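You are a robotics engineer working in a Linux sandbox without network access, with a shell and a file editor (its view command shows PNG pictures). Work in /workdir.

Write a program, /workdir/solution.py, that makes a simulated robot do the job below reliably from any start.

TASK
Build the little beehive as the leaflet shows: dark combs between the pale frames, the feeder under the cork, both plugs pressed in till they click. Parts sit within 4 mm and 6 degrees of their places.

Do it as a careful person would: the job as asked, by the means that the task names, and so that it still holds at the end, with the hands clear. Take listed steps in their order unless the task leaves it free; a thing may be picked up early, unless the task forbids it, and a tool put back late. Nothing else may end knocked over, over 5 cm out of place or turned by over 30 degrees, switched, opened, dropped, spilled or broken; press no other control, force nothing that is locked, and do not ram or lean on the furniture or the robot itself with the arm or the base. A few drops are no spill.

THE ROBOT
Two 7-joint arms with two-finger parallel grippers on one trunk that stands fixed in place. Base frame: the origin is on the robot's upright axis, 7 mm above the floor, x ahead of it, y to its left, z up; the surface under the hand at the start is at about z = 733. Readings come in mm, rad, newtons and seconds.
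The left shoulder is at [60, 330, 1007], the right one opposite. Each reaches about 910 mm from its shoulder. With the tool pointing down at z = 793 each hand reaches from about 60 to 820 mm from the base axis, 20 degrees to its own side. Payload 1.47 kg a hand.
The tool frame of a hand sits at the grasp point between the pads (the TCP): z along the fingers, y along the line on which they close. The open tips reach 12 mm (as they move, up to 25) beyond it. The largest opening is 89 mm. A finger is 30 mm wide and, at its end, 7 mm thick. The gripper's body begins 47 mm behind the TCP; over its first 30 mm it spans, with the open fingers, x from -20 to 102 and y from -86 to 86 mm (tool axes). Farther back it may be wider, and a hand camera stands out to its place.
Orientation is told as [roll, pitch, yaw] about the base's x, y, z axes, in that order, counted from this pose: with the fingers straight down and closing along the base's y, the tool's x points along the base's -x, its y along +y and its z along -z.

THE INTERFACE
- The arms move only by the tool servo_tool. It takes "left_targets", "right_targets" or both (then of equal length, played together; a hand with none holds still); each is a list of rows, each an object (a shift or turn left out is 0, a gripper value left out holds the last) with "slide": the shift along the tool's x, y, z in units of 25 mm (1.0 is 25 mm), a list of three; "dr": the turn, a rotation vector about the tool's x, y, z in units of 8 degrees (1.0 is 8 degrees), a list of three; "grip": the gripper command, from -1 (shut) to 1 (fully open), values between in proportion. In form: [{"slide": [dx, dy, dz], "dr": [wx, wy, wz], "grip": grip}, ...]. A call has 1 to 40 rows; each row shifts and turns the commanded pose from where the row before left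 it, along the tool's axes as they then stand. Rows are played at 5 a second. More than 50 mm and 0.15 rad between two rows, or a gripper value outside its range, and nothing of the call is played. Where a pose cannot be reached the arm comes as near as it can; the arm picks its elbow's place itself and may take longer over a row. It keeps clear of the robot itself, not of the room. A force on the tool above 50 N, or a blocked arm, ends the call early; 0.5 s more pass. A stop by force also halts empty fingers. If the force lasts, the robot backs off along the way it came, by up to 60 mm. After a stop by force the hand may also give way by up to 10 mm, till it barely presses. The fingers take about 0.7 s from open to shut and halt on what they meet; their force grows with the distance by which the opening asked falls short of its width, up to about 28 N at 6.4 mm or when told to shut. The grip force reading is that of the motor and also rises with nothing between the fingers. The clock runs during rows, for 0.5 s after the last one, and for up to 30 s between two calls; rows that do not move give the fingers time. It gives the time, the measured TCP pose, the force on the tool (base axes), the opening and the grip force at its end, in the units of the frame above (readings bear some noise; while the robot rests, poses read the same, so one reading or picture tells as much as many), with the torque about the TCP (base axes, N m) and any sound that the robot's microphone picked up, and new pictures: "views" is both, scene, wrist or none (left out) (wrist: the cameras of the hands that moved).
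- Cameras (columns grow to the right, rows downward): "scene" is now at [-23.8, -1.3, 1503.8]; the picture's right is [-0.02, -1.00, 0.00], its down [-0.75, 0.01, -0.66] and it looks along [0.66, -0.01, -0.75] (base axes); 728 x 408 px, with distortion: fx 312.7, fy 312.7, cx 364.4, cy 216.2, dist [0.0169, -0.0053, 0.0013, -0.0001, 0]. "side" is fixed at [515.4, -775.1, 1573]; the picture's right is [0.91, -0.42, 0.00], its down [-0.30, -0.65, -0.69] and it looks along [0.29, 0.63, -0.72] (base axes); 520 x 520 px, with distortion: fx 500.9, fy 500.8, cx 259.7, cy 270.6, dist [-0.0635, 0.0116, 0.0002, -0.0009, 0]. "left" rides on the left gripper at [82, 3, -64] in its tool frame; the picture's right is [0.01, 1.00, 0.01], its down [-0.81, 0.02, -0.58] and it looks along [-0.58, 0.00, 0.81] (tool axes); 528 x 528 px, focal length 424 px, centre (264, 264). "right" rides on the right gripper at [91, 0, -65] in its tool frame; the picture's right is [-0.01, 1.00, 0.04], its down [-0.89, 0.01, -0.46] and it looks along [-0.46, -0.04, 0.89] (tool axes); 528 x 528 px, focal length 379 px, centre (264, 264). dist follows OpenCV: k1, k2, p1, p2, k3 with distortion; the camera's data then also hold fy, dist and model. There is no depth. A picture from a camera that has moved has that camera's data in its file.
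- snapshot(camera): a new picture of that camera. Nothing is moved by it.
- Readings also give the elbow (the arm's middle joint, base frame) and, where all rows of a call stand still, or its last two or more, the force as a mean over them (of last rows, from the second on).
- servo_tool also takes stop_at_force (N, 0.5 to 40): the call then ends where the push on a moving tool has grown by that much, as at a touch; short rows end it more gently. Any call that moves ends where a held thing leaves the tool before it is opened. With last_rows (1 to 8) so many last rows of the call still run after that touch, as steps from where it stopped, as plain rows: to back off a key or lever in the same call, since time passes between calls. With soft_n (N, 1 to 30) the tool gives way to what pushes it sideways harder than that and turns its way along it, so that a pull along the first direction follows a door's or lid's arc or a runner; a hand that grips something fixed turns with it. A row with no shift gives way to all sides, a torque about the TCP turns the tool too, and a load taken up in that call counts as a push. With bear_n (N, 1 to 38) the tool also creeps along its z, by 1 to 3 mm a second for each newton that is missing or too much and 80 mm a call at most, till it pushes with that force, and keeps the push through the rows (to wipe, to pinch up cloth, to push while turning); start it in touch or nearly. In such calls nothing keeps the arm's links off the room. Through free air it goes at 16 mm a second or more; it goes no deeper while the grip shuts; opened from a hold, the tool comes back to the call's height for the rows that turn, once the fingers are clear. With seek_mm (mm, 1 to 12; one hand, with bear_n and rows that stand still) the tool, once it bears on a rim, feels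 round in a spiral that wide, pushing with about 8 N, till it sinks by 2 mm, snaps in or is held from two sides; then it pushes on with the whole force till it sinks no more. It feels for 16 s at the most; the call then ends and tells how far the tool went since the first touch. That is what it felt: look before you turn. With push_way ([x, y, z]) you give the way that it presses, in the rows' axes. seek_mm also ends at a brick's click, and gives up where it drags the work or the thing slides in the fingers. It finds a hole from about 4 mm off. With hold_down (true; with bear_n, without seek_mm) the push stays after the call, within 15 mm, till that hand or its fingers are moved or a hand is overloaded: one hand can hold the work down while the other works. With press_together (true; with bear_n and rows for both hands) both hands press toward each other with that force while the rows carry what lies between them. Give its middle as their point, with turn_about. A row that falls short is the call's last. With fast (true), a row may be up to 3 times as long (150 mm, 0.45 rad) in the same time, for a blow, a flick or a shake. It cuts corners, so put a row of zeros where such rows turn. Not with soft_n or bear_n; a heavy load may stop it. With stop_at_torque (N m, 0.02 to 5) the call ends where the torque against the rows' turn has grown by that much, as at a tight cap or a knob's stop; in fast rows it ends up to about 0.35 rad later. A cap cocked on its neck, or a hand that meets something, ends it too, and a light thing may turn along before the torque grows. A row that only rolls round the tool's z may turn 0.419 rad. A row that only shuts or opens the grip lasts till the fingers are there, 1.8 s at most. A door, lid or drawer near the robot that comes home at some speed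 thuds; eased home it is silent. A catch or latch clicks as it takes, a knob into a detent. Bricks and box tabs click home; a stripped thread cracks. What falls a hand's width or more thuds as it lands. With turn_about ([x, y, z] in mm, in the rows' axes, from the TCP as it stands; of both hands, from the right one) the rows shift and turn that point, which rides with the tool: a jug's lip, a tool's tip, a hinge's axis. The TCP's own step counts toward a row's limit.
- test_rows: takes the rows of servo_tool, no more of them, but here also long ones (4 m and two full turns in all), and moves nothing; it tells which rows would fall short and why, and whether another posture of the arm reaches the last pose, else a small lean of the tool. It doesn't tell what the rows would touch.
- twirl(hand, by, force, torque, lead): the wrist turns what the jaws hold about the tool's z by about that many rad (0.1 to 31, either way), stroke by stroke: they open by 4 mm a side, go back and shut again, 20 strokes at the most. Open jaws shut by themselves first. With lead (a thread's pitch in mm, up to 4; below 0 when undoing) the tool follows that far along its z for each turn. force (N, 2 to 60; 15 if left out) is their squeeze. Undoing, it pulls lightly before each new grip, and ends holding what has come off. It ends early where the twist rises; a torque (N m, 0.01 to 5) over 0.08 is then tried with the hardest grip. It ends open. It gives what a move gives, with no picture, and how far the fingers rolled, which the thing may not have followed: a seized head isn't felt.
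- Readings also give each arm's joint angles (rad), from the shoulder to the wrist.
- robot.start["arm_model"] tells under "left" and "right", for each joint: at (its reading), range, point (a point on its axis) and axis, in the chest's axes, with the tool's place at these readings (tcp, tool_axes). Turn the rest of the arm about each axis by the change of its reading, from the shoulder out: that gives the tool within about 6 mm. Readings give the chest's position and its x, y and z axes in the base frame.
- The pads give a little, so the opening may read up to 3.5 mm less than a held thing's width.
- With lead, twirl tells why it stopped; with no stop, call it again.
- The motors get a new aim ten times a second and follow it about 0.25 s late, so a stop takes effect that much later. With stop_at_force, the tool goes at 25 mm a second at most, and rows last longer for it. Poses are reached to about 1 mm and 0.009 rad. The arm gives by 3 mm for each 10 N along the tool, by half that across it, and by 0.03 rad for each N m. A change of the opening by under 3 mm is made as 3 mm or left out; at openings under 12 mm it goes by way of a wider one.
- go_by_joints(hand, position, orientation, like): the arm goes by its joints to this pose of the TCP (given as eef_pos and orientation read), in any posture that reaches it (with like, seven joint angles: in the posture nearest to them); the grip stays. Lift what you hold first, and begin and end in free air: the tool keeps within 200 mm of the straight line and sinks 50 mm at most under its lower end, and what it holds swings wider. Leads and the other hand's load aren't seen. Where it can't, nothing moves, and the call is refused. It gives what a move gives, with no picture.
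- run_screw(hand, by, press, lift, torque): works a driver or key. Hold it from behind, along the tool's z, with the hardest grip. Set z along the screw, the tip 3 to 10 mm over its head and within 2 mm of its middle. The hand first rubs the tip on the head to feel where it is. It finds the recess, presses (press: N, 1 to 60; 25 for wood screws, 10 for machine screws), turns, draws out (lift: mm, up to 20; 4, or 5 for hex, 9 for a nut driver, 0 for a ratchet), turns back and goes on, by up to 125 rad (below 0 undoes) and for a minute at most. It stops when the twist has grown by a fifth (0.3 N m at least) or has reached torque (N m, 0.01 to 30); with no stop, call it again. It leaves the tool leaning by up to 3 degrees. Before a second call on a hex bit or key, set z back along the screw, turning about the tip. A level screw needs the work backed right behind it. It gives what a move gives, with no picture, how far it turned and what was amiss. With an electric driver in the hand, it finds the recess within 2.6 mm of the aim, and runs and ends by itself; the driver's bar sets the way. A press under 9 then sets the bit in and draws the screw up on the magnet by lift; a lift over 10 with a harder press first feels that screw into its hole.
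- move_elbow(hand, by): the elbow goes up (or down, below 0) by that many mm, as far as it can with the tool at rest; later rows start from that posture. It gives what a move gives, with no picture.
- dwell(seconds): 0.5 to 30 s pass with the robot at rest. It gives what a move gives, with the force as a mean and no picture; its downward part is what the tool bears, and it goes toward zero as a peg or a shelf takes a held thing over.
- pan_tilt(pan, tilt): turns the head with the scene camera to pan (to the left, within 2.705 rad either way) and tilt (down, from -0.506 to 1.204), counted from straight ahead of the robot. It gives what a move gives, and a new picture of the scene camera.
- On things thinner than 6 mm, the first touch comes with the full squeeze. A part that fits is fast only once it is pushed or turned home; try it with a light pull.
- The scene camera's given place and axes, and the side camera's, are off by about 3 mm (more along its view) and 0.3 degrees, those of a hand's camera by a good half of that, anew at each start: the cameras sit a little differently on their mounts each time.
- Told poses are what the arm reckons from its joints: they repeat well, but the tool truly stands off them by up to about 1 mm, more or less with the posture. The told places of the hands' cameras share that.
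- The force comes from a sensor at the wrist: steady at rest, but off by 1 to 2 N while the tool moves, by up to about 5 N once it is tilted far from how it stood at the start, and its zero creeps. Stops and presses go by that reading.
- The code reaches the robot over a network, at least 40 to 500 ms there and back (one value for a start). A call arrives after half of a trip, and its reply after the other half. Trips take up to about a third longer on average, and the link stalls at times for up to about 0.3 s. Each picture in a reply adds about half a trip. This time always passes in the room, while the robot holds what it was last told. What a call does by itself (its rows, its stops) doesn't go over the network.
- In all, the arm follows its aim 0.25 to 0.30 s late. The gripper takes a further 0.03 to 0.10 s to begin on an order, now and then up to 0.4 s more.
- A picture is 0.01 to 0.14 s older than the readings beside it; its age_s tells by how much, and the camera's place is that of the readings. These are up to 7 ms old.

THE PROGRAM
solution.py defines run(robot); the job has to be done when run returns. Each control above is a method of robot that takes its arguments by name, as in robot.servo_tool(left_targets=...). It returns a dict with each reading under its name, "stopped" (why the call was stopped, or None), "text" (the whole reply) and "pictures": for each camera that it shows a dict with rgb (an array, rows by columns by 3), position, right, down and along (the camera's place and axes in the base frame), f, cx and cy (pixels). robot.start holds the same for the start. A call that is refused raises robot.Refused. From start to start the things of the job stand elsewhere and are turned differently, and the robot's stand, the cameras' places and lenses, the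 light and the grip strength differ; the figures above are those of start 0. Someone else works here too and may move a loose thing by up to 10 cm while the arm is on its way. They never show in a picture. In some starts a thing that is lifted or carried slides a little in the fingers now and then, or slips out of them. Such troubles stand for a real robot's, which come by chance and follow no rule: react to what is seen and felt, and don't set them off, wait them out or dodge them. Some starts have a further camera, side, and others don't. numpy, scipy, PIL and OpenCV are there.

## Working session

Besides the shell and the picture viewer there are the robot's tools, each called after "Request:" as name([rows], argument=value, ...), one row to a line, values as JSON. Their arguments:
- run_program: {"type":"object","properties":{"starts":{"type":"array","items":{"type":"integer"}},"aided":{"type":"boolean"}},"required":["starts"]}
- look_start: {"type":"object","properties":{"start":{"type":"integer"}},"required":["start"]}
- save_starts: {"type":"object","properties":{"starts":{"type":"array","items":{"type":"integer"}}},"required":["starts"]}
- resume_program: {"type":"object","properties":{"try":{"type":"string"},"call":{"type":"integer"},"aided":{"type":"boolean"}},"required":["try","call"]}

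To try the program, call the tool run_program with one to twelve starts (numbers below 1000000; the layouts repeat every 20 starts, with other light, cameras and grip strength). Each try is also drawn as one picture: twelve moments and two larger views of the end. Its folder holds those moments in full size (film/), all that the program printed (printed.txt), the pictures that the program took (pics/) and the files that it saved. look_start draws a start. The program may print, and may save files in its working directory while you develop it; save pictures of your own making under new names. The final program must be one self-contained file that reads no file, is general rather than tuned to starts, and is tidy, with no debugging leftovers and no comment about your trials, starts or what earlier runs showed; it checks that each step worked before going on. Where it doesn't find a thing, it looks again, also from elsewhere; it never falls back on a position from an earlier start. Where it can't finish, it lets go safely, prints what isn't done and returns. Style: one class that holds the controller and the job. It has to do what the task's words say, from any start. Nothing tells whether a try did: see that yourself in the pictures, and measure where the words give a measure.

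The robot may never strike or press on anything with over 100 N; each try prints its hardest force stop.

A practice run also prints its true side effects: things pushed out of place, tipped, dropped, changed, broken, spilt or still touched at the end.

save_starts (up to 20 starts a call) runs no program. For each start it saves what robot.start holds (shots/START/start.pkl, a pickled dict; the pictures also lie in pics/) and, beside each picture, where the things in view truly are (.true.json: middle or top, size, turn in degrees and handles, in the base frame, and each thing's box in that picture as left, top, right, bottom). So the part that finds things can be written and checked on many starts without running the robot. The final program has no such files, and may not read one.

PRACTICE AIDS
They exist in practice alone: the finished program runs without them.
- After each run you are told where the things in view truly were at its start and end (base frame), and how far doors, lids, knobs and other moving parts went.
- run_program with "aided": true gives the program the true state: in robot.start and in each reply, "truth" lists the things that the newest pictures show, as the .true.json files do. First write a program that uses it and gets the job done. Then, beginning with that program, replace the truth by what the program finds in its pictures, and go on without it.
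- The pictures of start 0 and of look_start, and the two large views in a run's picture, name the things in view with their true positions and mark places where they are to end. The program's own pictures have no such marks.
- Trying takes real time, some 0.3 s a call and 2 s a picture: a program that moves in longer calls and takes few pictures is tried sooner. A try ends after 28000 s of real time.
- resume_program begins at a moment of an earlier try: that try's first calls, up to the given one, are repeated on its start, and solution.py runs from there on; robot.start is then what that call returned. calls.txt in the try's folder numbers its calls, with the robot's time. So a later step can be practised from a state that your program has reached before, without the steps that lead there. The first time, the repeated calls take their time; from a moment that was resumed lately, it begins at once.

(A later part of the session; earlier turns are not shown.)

```bash
cd /workdir && cat src/50_builder.py src/55_seeing.py
```

```text
# ---------------------------------------------------------------- the controller and the job

class HiveBuilder:
    def __init__(self, robot):
        self.robot = robot
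        self.reading = robot.start
        self.arms = {hand: make_arm(robot.start["arm_model"][hand], np.array(robot.start["chest position"]))
                     for hand in HANDS}
        self.mounts = {hand: shift(88, 0, -65) @ turn(y=-0.55) @ turn(z=np.pi / 2) for hand in HANDS}
        self.mount_errors = {hand: np.eye(4) for hand in HANDS}
        self.aims = {hand: self.tool(hand) for hand in HANDS}
        self.table, self.scale = 740.0, 0.965
        self.parts = {}
        self.table_edge = None
        self.built = ["floor"]
        self.held = None
        self.busy = "right"
        self.clicked = False
        self.setbacks = 0
        self.balked = []
        self.random = np.random.default_rng(0)

    # ------------------------------------------------------------ readings

    def tool(self, hand):
        pose = shift(*self.reading[hand + "_eef_pos"])
        pose[:3, :3] = Rotation.from_euler("xyz", self.reading[hand + "_orientation"]).as_matrix()
        return pose @ TOOL_DOWN

    def joints(self, hand):
        return np.array(self.reading[hand + "_joint angles"])

    def gap(self, hand):
        return self.reading[hand + "_finger_gap"]

    def force(self, hand):
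        return np.array(self.reading[hand + "_ft_force"])

    def whim(self):
        """A random cost that grows with the setbacks of a step, so that a new go differs from the last."""
        return self.random.uniform(0, max(self.setbacks - 1, 0))

    # ------------------------------------------------------------ seeing

    def picture(self, hand):
        view = make_view(self.robot.snapshot(camera=hand)["pictures"][hand])
        view.hand, view.tool, view.pose = hand, self.tool(hand), view.stated @ self.mount_errors[hand]
        view.fingers = view.tool, finger_boxes(self.gap(hand)) + [[-1.5], [1.5]]
        self.mounts[hand] = inverse(view.tool) @ view.pose
        return view

    def sized(self, pose):
        """A pose with nominal lengths, brought to the kit's scale."""
        return shift(*(self.scale - 1) * pose[:3, 3]) @ pose

    def add_part(self, name, pose=None):
        kind = name.split()[0]
        self.parts[name] = SimpleNamespace(name=name, kind=kind, form=resized(SHAPES[kind], self.scale),
                                           pose=pose, lost=False, facing=0.0)
        return self.parts[name]

    def others(self, *parts):
        return [other for other in self.parts.values()
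                if other.pose is not None and not other.lost and not any(other is part for part in parts)]

    def solids(self, *skip):
        return [(other.pose, other.form.boxes) for other in self.others(*skip)]

    def match(self, part, views, guess, spread, pivot=None):
        """Fits a part's pose near a guess. The spread is in mm and degrees, along the pivot's axes."""
        if pivot is None:
            pivot = shift(*apply(guess, bounds(part.form.boxes).mean(axis=0)))
        ways = np.diag(np.multiply(spread, [1, 1, 1, DEG, DEG, DEG]))[np.flatnonzero(spread)]
        solids = self.solids(part)
        before, after = np.array([inverse(view.pose) @ pivot for view in views]), inverse(pivot) @ guess
        result = fit([(view, part.form, solids + [view.fingers]) for view in views],
                     lambda values: before @ twist(values @ ways) @ after, len(ways))
        result.pose = pivot @ twist(result.values @ ways) @ after
        result.merit = (result.quality - 0.3) * result.pieces
        return result

    def has_room(self, part, pose, skip=()):
        return all(separation(pose, part.form.boxes, other.pose, other.form.boxes)[0] > -4.5
                   for other in self.others(part, *skip) if other.kind != "holder")

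    def edge_maps(self, views):
        return functools.cache(lambda height: fft.fft2(np.complex64(edge_map(views, self.table + height))))

    def candidates(self, part, views, maps, rest, count):
        """The poses, with their scores, at which a part resting in a certain way may lie."""
        if part.form.symmetry:
            yaws = np.arange(0, 360 / part.form.symmetry, 3) * DEG
        else:
            yaws = np.arange(0, 360, 360 if abs(rest[2, 2]) > 0.9 else 20) * DEG
        places = likely_places(maps, edges_from_above(part.form, rest), yaws)
        if self.table_edge is not None:
            feet = np.insert(places[:, :2], 2, self.table, axis=1)
            shown = np.mean([in_picture(view, project(view, apply(inverse(view.pose), feet))) for view in views], axis=0)
            places = places[(shown > 0.45) & (self.inland(feet) > 0)]
        if part.kind in TINTS and len(places):
            x, y, z = apply(rest, 0.75 * bounds(part.form.boxes)[1] * Z)
            middles = places[:, :2] @ [1, 1j] + complex(x, y) * np.exp(1j * places[:, 2])
            middles = np.c_[middles.real, middles.imag, np.full(len(places), self.table + z)]
            places = places[TINTS[part.kind](*colours_at(views, middles).T[1:])]
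        found = []
        while len(places) and len(found) < count:
            x, y, yaw, score = places[0]
            places = places[(norm(places[:, :2] - [x, y]) > 14) | (np.abs(wrap(places[:, 2] - yaw)) > 0.2)]
            pose = flat(x, y, self.table, yaw) @ rest
            if self.has_room(part, pose):
                found.append((pose, score))
        return found

    def find(self, part, views, maps):
        """The best match of an upright part anywhere on the table."""
        return max((self.match(part, views, pose, (3, 3, 1, 0, 0, 2 * bool(part.form.symmetry)))
                    for pose, _ in self.candidates(part, views, maps, np.eye(4), 4)),
                   key=lambda result: result.quality, default=None)

    def calibrate_on_fingers(self, views):
        """Corrects where each camera sits on its hand by where it sees the fingers."""
        for hand in HANDS:
            own = [view for view in views if view.hand == hand]
            result = fit([(view, finger_marks(), []) for view in own],
                         lambda values: [inverse(view.stated @ shift(*3 * values)) @ view.tool for view in own], 3)
            self.mount_errors[hand] = shift(*3 * result.values * is_sure(result))
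            for view in own:
                view.pose = view.stated @ self.mount_errors[hand]

    def calibrate(self, views):
        """Fits the cameras' mounts, the table's height and the kit's scale together with the parts' places."""
        parts = self.others()

        def state(values):
            errors = {hand: self.mount_errors[hand] @ twist(six * [3, 3, 4, 0.004, 0.004, 0.004])
                      for hand, six in zip(HANDS, values[2:14].reshape(2, 6))}
            table = self.table + 5 * values[0]
            poses = [flat(*part.pose[:2, 3] + 3 * change[:2], table, yaw_of(part.pose) + change[2] * DEG)
                     for part, change in zip(parts, values[14:].reshape(-1, 3))]
            return table, self.scale + 0.01 * values[1], errors, poses

        def place(values):
            _, scale, errors, poses = state(values)
            cameras = np.array([inverse(view.stated @ errors[view.hand]) for view in views])
            return np.vstack([cameras @ np.array([view.tool for view in views])]
                             + [cameras @ pose @ np.diag([scale, scale, scale, 1]) for pose in poses])

        sights = [(view, finger_marks(), []) for view in views]
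        sights += [(view, SHAPES[part.kind], self.solids(part) + [view.fingers]) for part in parts for view in views]
        result = fit(sights, place, 14 + 3 * len(parts), (9, 6, 4, 3, 3))
        self.table, self.scale, self.mount_errors, poses = state(result.values)
        for part, pose in zip(parts, poses):
            self.add_part(part.name, pose)
        for view in views:
            view.pose = view.stated @ self.mount_errors[view.hand]

    def find_table(self, views):
        """A first measure of the table's height and the kit's scale, from the roof."""
        found = []
        for self.table, self.scale in itertools.product(range(716, 770, 12), (0.92, 0.965, 1.01)):
            roof = self.add_part("roof")
            for pose, score in self.candidates(roof, views, self.edge_maps(views), np.eye(4), 1):
                found.append((score, self.scale, pose))
        _, scale, pose = max(found, key=lambda item: item[0])
        cameras = np.array([inverse(view.pose) @ pose for view in views])
        spread = np.array([3, 3, 5, 1.5 * DEG])
        values = fit([(view, SHAPES["roof"], [view.fingers]) for view in views], lambda values: cameras
                     @ flat(*values[:4] * spread) @ np.diag([scale + 0.02 * values[4]] * 3 + [1]), 5).values
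        self.table, self.scale = pose[2, 3] + values[2] * spread[2], scale + 0.02 * values[4]

    def map_table(self, views):
        """Finds the table's outline by its colour, the wall along its left edge, and the white leaflet."""
        points = np.insert(GRID[::2, ::2], 2, self.table, axis=2)
        colours = colours_at(views, points.reshape(-1, 3)).reshape(points.shape)
        near = np.min([distance(points, part.pose, bounds(part.form.boxes)[None]) for part in self.others()], axis=0)
        usual = np.nanmedian(colours[(near > 20) & (near < 100)], axis=0)
        colours[near < 8] = usual
        alike = np.uint8(norm((colours - usual)[..., 1:]) < 0.4 * norm(usual[1:]))
        patches, _ = cv2.findContours(cv2.morphologyEx(alike, cv2.MORPH_OPEN, np.ones((5, 5))),
                                      cv2.RETR_EXTERNAL, cv2.CHAIN_APPROX_NONE)
        corners = cv2.convexHull(max(patches, key=cv2.contourArea))[:, 0]
        self.table_edge = np.float32(points[corners[:, 1], corners[:, 0], :2])
        rack = self.parts["rack"].pose
        leftward = rack @ turn(z=np.pi * (rack[1, 0] < 0))
        self.add_part("wall", leftward @ shift(np.max((self.table_edge - rack[:2, 3]) @ leftward[:2, 0])))

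        whiteness = colours[..., 0] - norm(colours[..., 1:]) - usual[0] + norm(usual[1:])
        whiteness = np.clip(np.nan_to_num(whiteness, nan=1.0), 0.3, 0.8)
        inland = self.inland(points) > 90
        around = np.insert(GRID[:162:2, :162:2] - GRID[80, 80], 2, 0, axis=2)
        found = []
        for yaw in np.arange(-24, 25, 2) * DEG:
            x, y, _ = np.moveaxis(apply(turn(z=-yaw), around), -1, 0)
            weights = np.where(np.abs(y) < 206, np.sign(x), -1) * (np.abs(x - 20) < 60) * (np.abs(y) < 290)
            scores = np.where(inland, cv2.filter2D(whiteness, -1, weights), -np.inf)
            found.append((scores.max(), flat(*points.reshape(-1, 3)[scores.argmax()], yaw) @ turn(y=-60 * DEG)))
        self.add_part("leaflet", max(found, key=lambda item: item[0])[1]).form = SHAPES["leaflet"]

    def inland(self, points):
        """How far points lie inside the table's outline."""
        normals = (np.roll(self.table_edge, -1, axis=0) - self.table_edge)[:, ::-1] * [1, -1]
        normals *= np.sign(np.sum(normals * (self.table_edge.mean(axis=0) - self.table_edge)))
        return np.min((points[..., :2] @ normals.T - np.sum(normals * self.table_edge, axis=1)) / norm(normals), axis=-1)

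    def turn_about(self, part, views):
        """Turns a nearly symmetric part half round if all views so far favour that."""
        results = [self.match(part, views, part.pose @ turn(z=yaw), (1, 1, 0, 0, 0, 0.3)) for yaw in (0, np.pi)]
        lead = part.facing + results[0].merit - results[1].merit
        part.facing = abs(lead)
        self.shift_part(part, results[int(lead < 0)].pose)

    def find_teeth(self, slide, views):
        """Turns the pose of the nearly square slide so that its dark teeth lie along its lower edge."""
        middle = shift(z=SLIDE_TOP / 2 * self.scale)
        poses = [slide.pose @ middle @ turn(y=quarter * np.pi / 2) @ inverse(middle) for quarter in range(4)]
        scores = np.array([0.1 * pose[2, 2] for pose in poses])
        for (index, pose), view in itertools.product(enumerate(poses), views):
            face = 3 * np.sign(apply(inverse(pose), view.pose[:3, 3])[1])
            points = apply(pose, self.scale * np.array([(x, face, z) for z in (6, 9, 18, 21) for x in range(-15, 16)]))
            if unhidden(view.pose[:3, 3], points, self.solids(slide)).all():
                band, plain = colours_at([view], points)[:, 0].reshape(2, -1).mean(axis=1)
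                scores[index] += np.nan_to_num(plain - band)
        slide.pose = self.measure(slide, views, poses[scores.argmax()]).pose

    def sort_frames(self, views):
        """Names what hangs in the rack by the colour of its top bar."""
        seats = [self.parts["rack"].pose @ self.sized(seat) for seat in RACK_SEATS]
        spots = self.scale * np.array([(x, y, FRAME_TOP) for x in (-3, 3) for y in (-52, -49, -25, 25, 49, 52)])
        light, red, _ = np.transpose([np.nanmean(colours_at(views, apply(seat, spots)), axis=0) for seat in seats])
        paleness = np.where(red == red.min(), np.inf, light - red)
        for index, name in zip(np.argsort(paleness), ("dark 1", "dark 2", "dark 3", "pale 1", "pale 2", "feeder")):
            self.add_part(name, seats[index])

    def take_stock(self, views):
        """Finds everything on the table in the views. Gives the name of a thing that it misses, if any."""
        self.parts, self.table_edge = {}, None
        self.calibrate_on_fingers(views)
        self.find_table(views)
        for names, least in ((("roof", "crown", "floor", "body", "full_rack"), 0.27), (("slide", "plug", "cork"), 0.36)):
            maps = self.edge_maps(views)
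            for name in names:
                result = self.find(self.add_part(name), views, maps)
                if result is None or result.quality < least:
                    return name
                self.parts[name].pose = result.pose
            if "full_rack" in names:
                self.calibrate(views)
                self.add_part("rack", self.parts.pop("full_rack").pose)
                self.sort_frames(views)
        slide = self.parts["slide"].pose
        self.add_part("holder", flat(*slide[:2, 3], self.table, yaw_of(slide)))
        for name in SIDED:
            self.turn_about(self.parts[name], views)
        self.map_table(views)
        return None

    def survey(self):
        views = []
        for hand in HANDS:
            side = 1 if hand == "left" else -1
            for x, y, z, heading, lean in SURVEY:
                tool = shift(x, side * y, z) @ pointing(side * heading * DEG, lean * DEG)
                self.travel(hand, postures(self.arms[hand], tool)[0][0])
                views.append(self.picture(hand))
        return views

    def look(self, points, span, count):
        """Takes pictures of some points from `count` directions, from about `span` away."""
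        hand = min(HANDS, key=lambda hand: norm(points.mean(axis=0) - self.arms[hand].shoulder) - 120 * (hand == self.busy))
        if self.gap(hand) < 80:
            self.set_gap(hand, 89)
        solids = self.solids()
        options, views = [], []
        for heading, lean, far in itertools.product(range(0, 360, 30), (0, 20, 45, 62), (1, 1.25, 1.6)):
            tool = pointing(heading * DEG, lean * DEG)
            tool[:3, 3] = points.mean(axis=0) - apply(tool @ self.mounts[hand], [0, -0.06 * span * far, span * far])
            joints, costs = postures(self.arms[hand], tool)
            if len(joints) and self.clearance(hand, joints[0], 89)[0] > 35:
                camera = tool @ self.mounts[hand]
                cost = costs[0] + 3 * far - 4 * unhidden(camera[:3, 3], points, solids).mean() + self.whim()
                options.append(SimpleNamespace(joints=joints[0], along=camera[:3, 2], cost=cost))
        while options and len(views) < count:
            options.sort(key=lambda option: option.cost + 0.3 * norm(option.joints - self.joints(hand))
                         + sum(8 * max(option.along @ view.pose[:3, 2] - 0.65, 0) for view in views))
            with contextlib.suppress(LookupError):
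                self.travel(hand, options.pop(0).joints)
                views.append(self.picture(hand))
        if not views:
            raise RuntimeError("no camera could be brought to look")
        return views

    def look_at(self, part, count=2):
        """Takes pictures of a part's top, or of its foot if the top is covered."""
        eye = part.pose[:3, 3] + 600 * Z
        points = apply(part.pose, edges_from(part.form, apply(inverse(part.pose), eye))[:, :3])
        points = points[(points[:, 2] > points[:, 2].max() - 30) | (tilt_of(part.pose) > 0.2)]
        if part.kind == "body" and unhidden(eye, points, self.solids(part)).mean() < 0.1:
            return self.look(apply(part.pose, corners_of(part.form.boxes) * [1.02, 1.02, 0.1]), 450, 3)
        return self.look(points, 150 + 0.5 * norm(np.ptp(points, axis=0)), count)

    def shift_part(self, part, pose):
        """Notes a new pose of a part. What is built moves as one."""
        change = pose @ inverse(part.pose)
        for other in [self.parts[name] for name in self.built] if part.name in self.built else [part]:
            other.pose = change @ other.pose

    def at_rest(self, part, pose, within=3.7):
        """The upright pose on the table, in the rack or at its seat's height that a part's pose comes near; or None."""
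        levels = [self.table]
        if part.name in STEPS:
            levels.append(self.seat(part)[2, 3])
        if part.kind in FRAMES:
            levels.append(self.table + RACK_SEATS[0][2, 3] * self.scale)
        corners = corners_of(part.form.boxes)
        for level in levels:
            rest = flat(*apply(pose, corners.max(axis=0) * Z)[:2], level, yaw_of(pose))
            if np.abs(apply(pose - rest, corners)[:, 2]).max() < within and tilt_of(pose) < 0.1 + 0.1 * (part.kind in PLUGS):
                return rest
        return None

    def measure(self, part, views, guess, spread=3.0):
        """Fits a part near a guess: upright and at rest, unless the views plainly show it otherwise."""
        tilt, yaw = (2, spread / 2) if part.form.symmetry else (6, 6 * (abs(guess[2, 2]) < 0.8))
        free = self.match(part, views, guess, (spread, spread, 4, tilt, tilt, yaw))
        rests = [self.at_rest(part, pose, 9) for pose in (guess, free.pose)]
        best = max((self.match(part, views, rest, (spread, spread, 0, 0, 0, yaw)) for rest in rests if rest is not None),
                   key=lambda result: result.quality, default=free)
        loose = part.kind in PLUGS or self.at_rest(part, free.pose) is None
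        return free if loose and free.quality > best.quality + 0.08 else best

    def track(self, part, views, weakest):
        """Corrects a part's pose if the views show it about there."""
        result = self.measure(part, views, part.pose)
        if not is_sure(result, weakest) or result.pieces < 60:
            return False
        if part.name in self.built and self.at_rest(part, result.pose) is None:
            return False
        self.shift_part(part, result.pose)
        return True

    def sightings(self, part, views):
        """The matches of a part in any pose, anywhere in the views, the best first."""
        rests, maps = rests_of(part)[:1], self.edge_maps(views)
        if part.kind in PLUGS:
            tops = [apply(self.parts[name].pose, top * self.scale * Z)[2] - self.table
                    for name, top in (("floor", FLOOR_TOP), ("crown", CROWN_TOP), ("roof", ROOF_TOP))]
            rests = [shift(z=top) @ rest for top in [0] + tops for rest in rests_of(part)]
        poses = [pose for rest in rests for pose, _ in self.candidates(part, views, maps, rest, 3)]
        if part.kind not in PLUGS:
            edges = edges_in_space(views, self.table + np.arange(-4, 250, 1.5))
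            edges = edges[(edges[:, 2] > self.table + 3) & (self.inland(edges) > -20)]
            for solid in self.solids(part):
                edges = edges[distance(edges[:, :3], *solid) > 3.5]
            poses += poses_on_edges(edges, part.form)[:10]
        results = [self.measure(part, views, pose) for pose in poses]
        return sorted((result for result in results if is_sure(result, 0.28)), key=lambda result: -result.merit)

    def search(self, part, views):
        """Looks for a part in some views, and then closely at what may be it. Tells whether it was there."""
        knocked = [other for other in self.others(part) if part.kind in FRAMES and other.kind in FRAMES
                   and other.name not in self.built and not self.track(other, views, 0.3)]
        before = part.pose, part.lost
        for result in [result for result in self.sightings(part, views) if self.has_room(part, result.pose, knocked)
                       and all(norm(apply(other.pose - result.pose, 70 * Z)) > 20 for other in knocked)][:2]:
            self.shift_part(part, result.pose)
            part.lost = False
            close = self.look_at(part, 4)
            if part.kind in PLUGS:
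                part.pose = (self.sightings(part, close) or [result])[0].pose
            if part.kind == "slide":
                self.find_teeth(part, close)
            if self.track(part, close, 0.3):
                part.facing = 0.0
                return True
            self.shift_part(part, before[0])
            part.lost = before[1]
        return False

    def locate(self, part):
        """Measures where a part lies, and searches for it if it has gone from where it was."""
        views = [] if part.lost else self.look_at(part, 2 + bool(self.setbacks))
        if views and self.track(part, views, 0.33):
            for other in self.others(part):
                if other.name in STEPS and other.name not in self.built and apart(other.pose, part.pose)[0] < 70:
                    self.track(other, views, 0.33)
        else:
            last = part.pose[:2, 3].copy()
            places = sorted(itertools.product((400, 750), (-380, 0, 380)), key=lambda place: norm(place - last))
            if not any(self.search(part, self.look(np.array([[*place, self.table + 40]]), 380, 6))
                       for place in [last] + places):
                raise RuntimeError(f"the {part.name} was not found")
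        if part.kind in SIDED and part.facing < 25:
            sides = apply(part.pose, corners_of(part.form.boxes) * [0, 1.1, 0] + 15 * Z)
            self.turn_about(part, self.look(sides, 300, 5))
```

```bash
cd /workdir && cat src/40_vision.py src/45_cloud.py
```

```text
# ---------------------------------------------------------------- pictures

def make_view(picture):
    """A picture as brightness and two colour contrasts, on a log scale, with its camera's stated pose."""
    stated = shift(*picture["position"])
    axes = np.transpose([picture["right"], picture["down"], picture["along"]])
    stated[:3, :3] = Rotation.from_matrix(axes).as_matrix()
    mix = np.float32([[1 / 3, 1 / 3, 1 / 3], [1.4, -1.4, 0], [0.5, 0.5, -1]])
    image = cv2.GaussianBlur(np.log(picture["rgb"] + np.float32(20)) @ mix.T, (0, 0), 0.6)
    return SimpleNamespace(image=image, stated=stated, pose=stated, f=picture["f"], edges=None,
                           centre=np.array([picture["cx"], picture["cy"]]) - 0.5)


def project(view, points):
    """Pixels of points given in the camera's axes."""
    return points[..., :2] / np.maximum(points[..., 2:], 1.0) * view.f + view.centre


def in_picture(view, pixels, border=4):
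    return ((pixels > border) & (pixels < np.array(view.image.shape[1::-1]) - border)).all(axis=-1)


def sample(view, pixels):
    return cv2.remap(view.image, np.float32(pixels), None, cv2.INTER_CUBIC, borderMode=cv2.BORDER_REPLICATE)


def colours_at(views, points):
    """The middling colour of each point over the views that show it."""
    pixels = [project(view, apply(inverse(view.pose), points)) for view in views]
    colours = np.array([sample(view, where[None])[0] for view, where in zip(views, pixels)])
    seen = np.array([in_picture(view, where) & unhidden(view.pose[:3, 3], points, [view.fingers])
                     for view, where in zip(views, pixels)])
    return np.ma.median(np.ma.array(colours, mask=np.repeat(~seen[..., None], 3, axis=2)), axis=0).filled(np.nan)


def visible_edges(view, form, to_camera, solids):
    """The pieces of a shape's edges and outlines that the camera can see."""
    edges = edges_from(form, np.linalg.inv(to_camera)[:3, 3])
    edges = edges[in_picture(view, project(view, apply(to_camera, edges[:, :3])))]
    return edges[unhidden(view.pose[:3, 3], apply(view.pose @ to_camera, edges[:, :3]), solids)]


def trace(view, edges, to_camera):
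    """For edge pieces: their pixels, their extents and normals in the picture, and how far they
    move along the normal for a change of each entry of the matrix to_camera."""
    points = apply(to_camera, edges[:, :3])
    pixels = project(view, points)
    along = project(view, apply(to_camera, edges[:, :3] + edges[:, 3:])) - pixels
    length = norm(along)[:, None] + 1e-9
    normals = along[:, ::-1] * [1, -1] / length
    pull = np.c_[normals * view.f, -np.sum(normals * (pixels - view.centre), axis=1)] / points[:, 2:]
    slopes = pull[:, :, None] * np.c_[edges[:, :3], np.ones(len(edges))][:, None, :]
    return pixels, along * np.minimum(1, 10 / length), normals, slopes.reshape(-1, 12)


def edge_peaks(view, pixels, along, normals, reach):
    """Edges across each piece, in half pixels out to `reach`: their strengths (0 to 1) and exact offsets."""
    steps = np.arange(-2 * reach - 2, 2 * reach + 3, dtype=np.float32) / 2
    across = np.float32(pixels[:, None] + normals[:, None] * steps[:, None])
    colours = sum(sample(view, across + np.float32(share * along[:, None])) for share in (-0.375, -0.125, 0.125, 0.375))
    slope = norm(colours[:, 2:] - colours[:, :-2]) / 4
    before, here, after = slope[:, :-2], slope[:, 1:-1], slope[:, 2:]
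    strengths = np.where((here > before) & (here >= after), here ** 2 / (here ** 2 + 0.035 ** 2), 0)
    offsets = steps[2:-2] + 0.25 * (after - before) / np.maximum(2 * here - before - after, 1e-6)
    return strengths, offsets


def best_shift(strengths, slopes, reach):
    """Searches at random, ever more finely, for the parameters that put most pieces on edges."""
    random = np.random.default_rng(0)
    chosen = random.permutation(len(slopes))[:500]
    strengths, slopes = strengths[chosen], np.float32(slopes[chosen])
    count = slopes.shape[1]
    guesses = np.vstack([np.zeros(count), random.normal(size=(1500, count)) * random.uniform(0.2, 1.4, (1500, 1))])
    for blur in np.geomspace(max(reach / 8, 1.2), 0.8, 5):
        soft = strengths
        for k in range(int(5 * blur)):
            soft = np.maximum(soft, cv2.dilate(soft, np.ones((1, 3))) * np.float32(np.exp(-(2 * k + 1) / (8 * blur ** 2))))
        columns = np.clip(2 * (np.float32(guesses) @ slopes.T + reach) + 0.5, 0, 4 * reach).astype(np.int32)
        scores = soft[np.arange(len(soft)), columns].mean(axis=1) - 0.004 * norm(guesses) ** 2
        best = guesses[np.argsort(-scores)[:25]]
        spread = np.linalg.cholesky(np.linalg.inv(2 * count * slopes.T @ slopes / len(slopes) / blur ** 2 + 8 * np.eye(count)))
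        guesses = np.vstack([best, np.repeat(best, 30, axis=0) + random.normal(size=(750, count)) @ spread.T])
    return best[0]


def fit(sights, place, count, reaches=(60, 8, 3, 3)):
    """Fits `count` parameters, each in units of its expected spread, to the edges in pictures.

    A sight is a view, a shape and the solids that may hide it; place(parameters) gives each
    sight's matrix from shape to camera. The result's quality is the share of the pieces that lie on
    edges; weakest is that share for the direction of change that the edges bear out least.
    """
    values = np.zeros(count)
    for reach in reaches:
        matrices = np.array(place(values))
        changes = np.stack([np.array(place(values + 1e-3 * one)) - matrices for one in np.eye(count)], axis=-1)
        traces = []
        for index, ((view, form, solids), matrix) in enumerate(zip(sights, matrices)):
            edges = visible_edges(view, form, matrix, solids)
            if len(edges):
                *where, slopes = trace(view, edges, matrix)
                traces.append((index, view, where, slopes @ changes[index, :3].reshape(12, count) * 1e3))
        if not traces:
            return SimpleNamespace(values=values, pieces=0.0, quality=0.0, weakest=0.0)
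        slopes = np.vstack([item[3] for item in traces])
        reach = int(min(reach, 3 + 2.2 * np.percentile(norm(slopes), 90)))
        strengths, offsets = np.hstack([edge_peaks(view, *where, reach) for _, view, where, _ in traces])
        sizes = np.minimum(1, np.concatenate([norm(item[2][1]) for item in traces]) / 1.5)
        strengths = strengths * np.float32(sizes[:, None])
        searched = reach > 3 and count <= 8
        step = best_shift(strengths, slopes, reach) if searched else np.zeros(count)
        rows = np.arange(len(slopes))
        for width in np.geomspace(1 if searched else reach / 3, 0.5, 6):
            misses = offsets - (slopes @ step)[:, None]
            merits = strengths / (1 + (misses / (2 * width)) ** 2) ** 2
            nearest = merits.argmax(axis=1)
            weights, misses = merits[rows, nearest], misses[rows, nearest]
            normal = slopes.T @ (slopes * weights[:, None]) + np.eye(count)
            step = step + np.linalg.solve(normal, slopes.T @ (weights * misses) - values - step)
        values = values + step
    ideal = slopes.T @ (slopes * sizes[:, None]) + np.eye(count)
    return SimpleNamespace(values=values, pieces=sizes.sum(), quality=weights.sum() / (sizes.sum() + 8),
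                           weakest=np.linalg.eigvals(np.linalg.solve(ideal, normal)).real.min())


def is_sure(result, weakest=0.2):
    return result.quality > 0.36 and result.weakest > weakest


# ---------------------------------------------------------------- maps of the table

# Poses of the left hand that show its half of the table: x, y, z, heading and lean.
SURVEY = ((520, 300, 1040, -110, -5), (600, 60, 1040, -60, 0), (450, 150, 1200, 0, 30), (660, 110, 1210, 0, 32),
          (680, 400, 1210, 0, 32), (700, 300, 1040, 0, 60), (620, 420, 1040, 80, 0), (430, 480, 1200, 10, 30))
CELL = 4.0
GRID = np.stack(np.meshgrid(100 + CELL * np.arange(288), -800 + CELL * np.arange(400), indexing="ij"), axis=-1)


def picture_edges(view):
    """A picture's edge pixels: their mask, their strengths, and rays through each and through the next along it."""
    if view.edges is None:
        dx, dy = (cv2.Scharr(view.image, cv2.CV_32F, k, 1 - k) / 32 for k in (1, 0))
        mask = cv2.Canny(np.int16(2000 * dx), np.int16(2000 * dy), 30, 70, L2gradient=True) > 0
        double = np.sum((dx + 1j * dy) ** 2, axis=2)
        power, angles = np.abs(double[mask]), np.angle(ndimage.gaussian_filter(double, 1.5)[mask]) / 2
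        pixels = np.argwhere(mask)[:, ::-1] - view.centre
        rays = np.insert([pixels, pixels + np.c_[-np.sin(angles), np.cos(angles)]], 2, view.f, axis=2)
        view.edges = SimpleNamespace(mask=mask, strengths=power / (power + 0.035 ** 2), rays=rays)
    return view.edges


def edge_map(views, height):
    """The pictures' edges cast on a level plane, as complex numbers with twice their direction."""
    total, seen = 0, 0.7
    for view in views:
        edges = picture_edges(view)
        rays = edges.rays @ view.pose[:3, :3].T
        eye = view.pose[:3, 3]
        start, end = (eye[:2] - GRID[0, 0] + rays[..., :2] * (height - eye[2]) / np.minimum(rays[..., 2:], -1)) / CELL
        piece = (end - start) @ [1, 1j]
        cells = np.round(start).astype(int)
        inside = ((cells >= 0) & (cells < GRID.shape[:2])).all(axis=1)
        field = np.zeros(GRID.shape[:2], np.complex64)
        np.add.at(field, tuple(cells[inside].T), (edges.strengths * piece ** 2 / np.abs(piece))[inside])
        field = cv2.GaussianBlur(field.view(np.float32).reshape(GRID.shape), (0, 0), 0.9) @ np.complex64([1, 1j])
        total = total + field / np.maximum(np.abs(field), 0.3)
        coarse = apply(inverse(view.pose), np.insert(GRID[::4, ::4], 2, height, axis=2))
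        seen = seen + in_picture(view, project(view, coarse))
    return total / np.kron(seen, np.ones((4, 4)))


def likely_places(maps, edges, yaws):
    """Where level edge pieces match the edge maps: rows of x, y, yaw and score, the best first.

    maps(height) gives the Fourier transform of the edge map at a height over the table.
    """
    edges = edges[np.abs(edges[:, 5]) < 0.3 * norm(edges[:, 3:])]
    levels = 3 * np.round(edges[:, 2] / 3)
    pieces = edges[:, 3] + 1j * edges[:, 4]
    weights = pieces ** 2 / np.abs(pieces) / np.abs(pieces).sum()
    found = []
    for yaw in yaws:
        cells = np.round(apply(turn(z=yaw), edges[:, :3])[:, :2] / CELL).astype(int)
        product = 0
        for level in np.unique(levels):
            template = np.zeros(GRID.shape[:2], np.complex64)
            np.add.at(template, tuple(cells[levels == level].T), weights[levels == level] * np.exp(2j * yaw))
            product = product + maps(level) * np.conj(fft.fft2(template))
        scores = np.float32(fft.ifft2(product).real)
        peaks = (scores == cv2.dilate(scores, np.ones((5, 5)))) & (scores >= 0.3 * scores.max())
        found.append(np.c_[GRID[peaks], np.full(peaks.sum(), yaw), scores[peaks]])
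    found = np.vstack(found)
    return found[np.argsort(-found[:, 3])[:20000]]


def edges_from_above(form, rest):
    """The pieces of a resting shape that a view from above shows, in the axes of the table."""
    edges = edges_from(form, apply(inverse(rest), [0, 0, 600]))
    return np.c_[apply(rest, edges[:, :3]), edges[:, 3:] @ rest[:3, :3].T]

# ---------------------------------------------------------------- edges in space, for things that have fallen

def edges_in_space(views, heights):
    """The edges on which several views agree, at these heights: rows of a point and a direction."""
    fields, found = [], []
    for view in views:
        edges = picture_edges(view)
        planes = np.zeros_like(view.image)
        planes[edges.mask] = unit(np.cross(*edges.rays)) @ view.pose[:3, :3].T
        far, nearest = ndimage.distance_transform_edt(~edges.mask, return_indices=True)
        fields.append(planes[tuple(nearest)] * np.float32(np.exp(-far ** 2 / 5))[..., None])
    for view, own in zip(views, fields):
        eye, rays = view.pose[:3, 3], unit(view.edges.rays[0]) @ view.pose[:3, :3].T
        chosen = np.flatnonzero(rays[:, 2] < -0.3)[::3]
        rays = rays[chosen]
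        depths = np.float32((heights - eye[2]) / rays[:, 2:])
        # An edge's direction lies in the plane through its ray, so it is a complex number there.
        basis = np.complex64(np.cross(own[view.edges.mask][chosen], rays) + 1j * rays)
        support = total = double = 0
        for other, field in zip(views, fields):
            if other is not view:
                back = inverse(other.pose)
                points = np.float32(apply(back, eye)) + depths[..., None] * np.float32(rays @ back[:3, :3].T)[:, None]
                planes = cv2.remap(field, np.float32(project(other, points)), None, cv2.INTER_NEAREST)
                across = np.einsum("nhk,nk->nh", planes, basis) ** 2
                support = support + np.einsum("nhk,nhk->nh", planes, planes)
                total, double = total + np.abs(across), double + across
        scores = support - 25 * (total - np.abs(double))
        best = np.arange(len(rays)), scores.argmax(axis=1)
        directions = (basis * np.exp(-0.5j * np.angle(double[best]))[:, None]).imag
        found.append(np.c_[eye + depths[best][:, None] * rays, directions][scores[best] > 2])
    return np.vstack(found)


def main_axes(ways, weights, way, random):
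    """Square axes, one of them near `way`, along which many edges run; and which edges do."""
    across = np.abs(ways @ way) < 0.15
    if across.sum() < 8:
        return None, None
    support = (np.abs(ways[across] @ ways[across].T) > 0.99) @ weights[across] * random.uniform(0.5, 1, across.sum())
    axes = Rotation.align_vectors([way, ways[across][support.argmax()]], np.eye(3)[:2])[0].as_matrix()
    along = np.abs(ways @ axes).max(axis=1) > 0.98
    return Rotation.align_vectors(ways[along], np.round(ways[along] @ axes), weights[along])[0], along


def poses_on_edges(edges, form):
    """Poses, the best first, in which a shape made of boxes accounts for many of the edges in space."""
    def labelled(points, ways):
        return np.c_[points, 1000 * np.abs(ways).argmax(axis=1)]

    random, tree = np.random.default_rng(0), KDTree(edges[:, :3])
    model = KDTree(labelled(form.edges[:, :3], form.edges[:, 3:]))
    lengths = sum(1.0 * (tree.query(edges[:, :3] + k * edges[:, 3:])[0] < 1.5 + abs(k) / 20) for k in range(-20, 21, 4))
    found = []
    for seed in random.choice(edges, 60, p=lengths ** 5 / np.sum(lengths ** 5)) if len(edges) else ():
        near = norm(edges[:, :3] - seed[:3]) < 0.75 * norm(np.ptp(bounds(form.boxes), axis=0))
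        axes, along = main_axes(edges[near, 3:], lengths[near] ** 2, seed[3:], random)
        if axes is None:
            continue
        points, ways = np.hsplit(edges[near][along], 2)
        some, starts = random.choice(len(points), 80), []
        for rotation in (axes * Rotation.create_group("O")).as_rotvec():
            local = labelled(*apply(turn(*-rotation), [points[some], ways[some]]))
            votes = (local[:, None] - model.data)[local[:, 3:] == model.data[:, 3]]
            _, first, counts = np.unique(votes // 6 @ [1, 1e3, 1e6, 0], return_index=True, return_counts=True)
            votes = votes[first[np.argsort(-counts)[:6]]]
            scores = np.sum(1 / (1 + (model.query(local - votes[:, None])[0] / 5) ** 2), axis=1)
            starts.append((scores.max(), turn(*rotation) @ shift(*votes[scores.argmax(), :3])))
        for _, pose in sorted(starts, key=lambda start: -start[0])[:4]:
            for width in (5, 5, 4, 4, 3, 3, 3):
                far, index = model.query(labelled(apply(inverse(pose), points), ways @ pose[:3, :3]))
                weights = 1 / (1 + (far / width) ** 2) ** 2
                pairs = np.array([points, form.edges[index, :3]])
                middles = np.average(pairs, axis=1, weights=weights)
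                rotation = Rotation.align_vectors(*pairs - middles[:, None], weights)[0].as_rotvec()
                pose = shift(*middles[0]) @ turn(*rotation) @ shift(*-middles[1])
            found.append((np.sum(np.sqrt(np.bincount(index, weights ** 2))), pose))
    poses = []
    for _, pose in sorted(found, key=lambda item: -item[0]):
        if all(norm(apply(pose - other, [(0, 0, 0), (0, 0, 60)])).max() > 8 for other in poses):
            poses.append(pose)
    return poses
```

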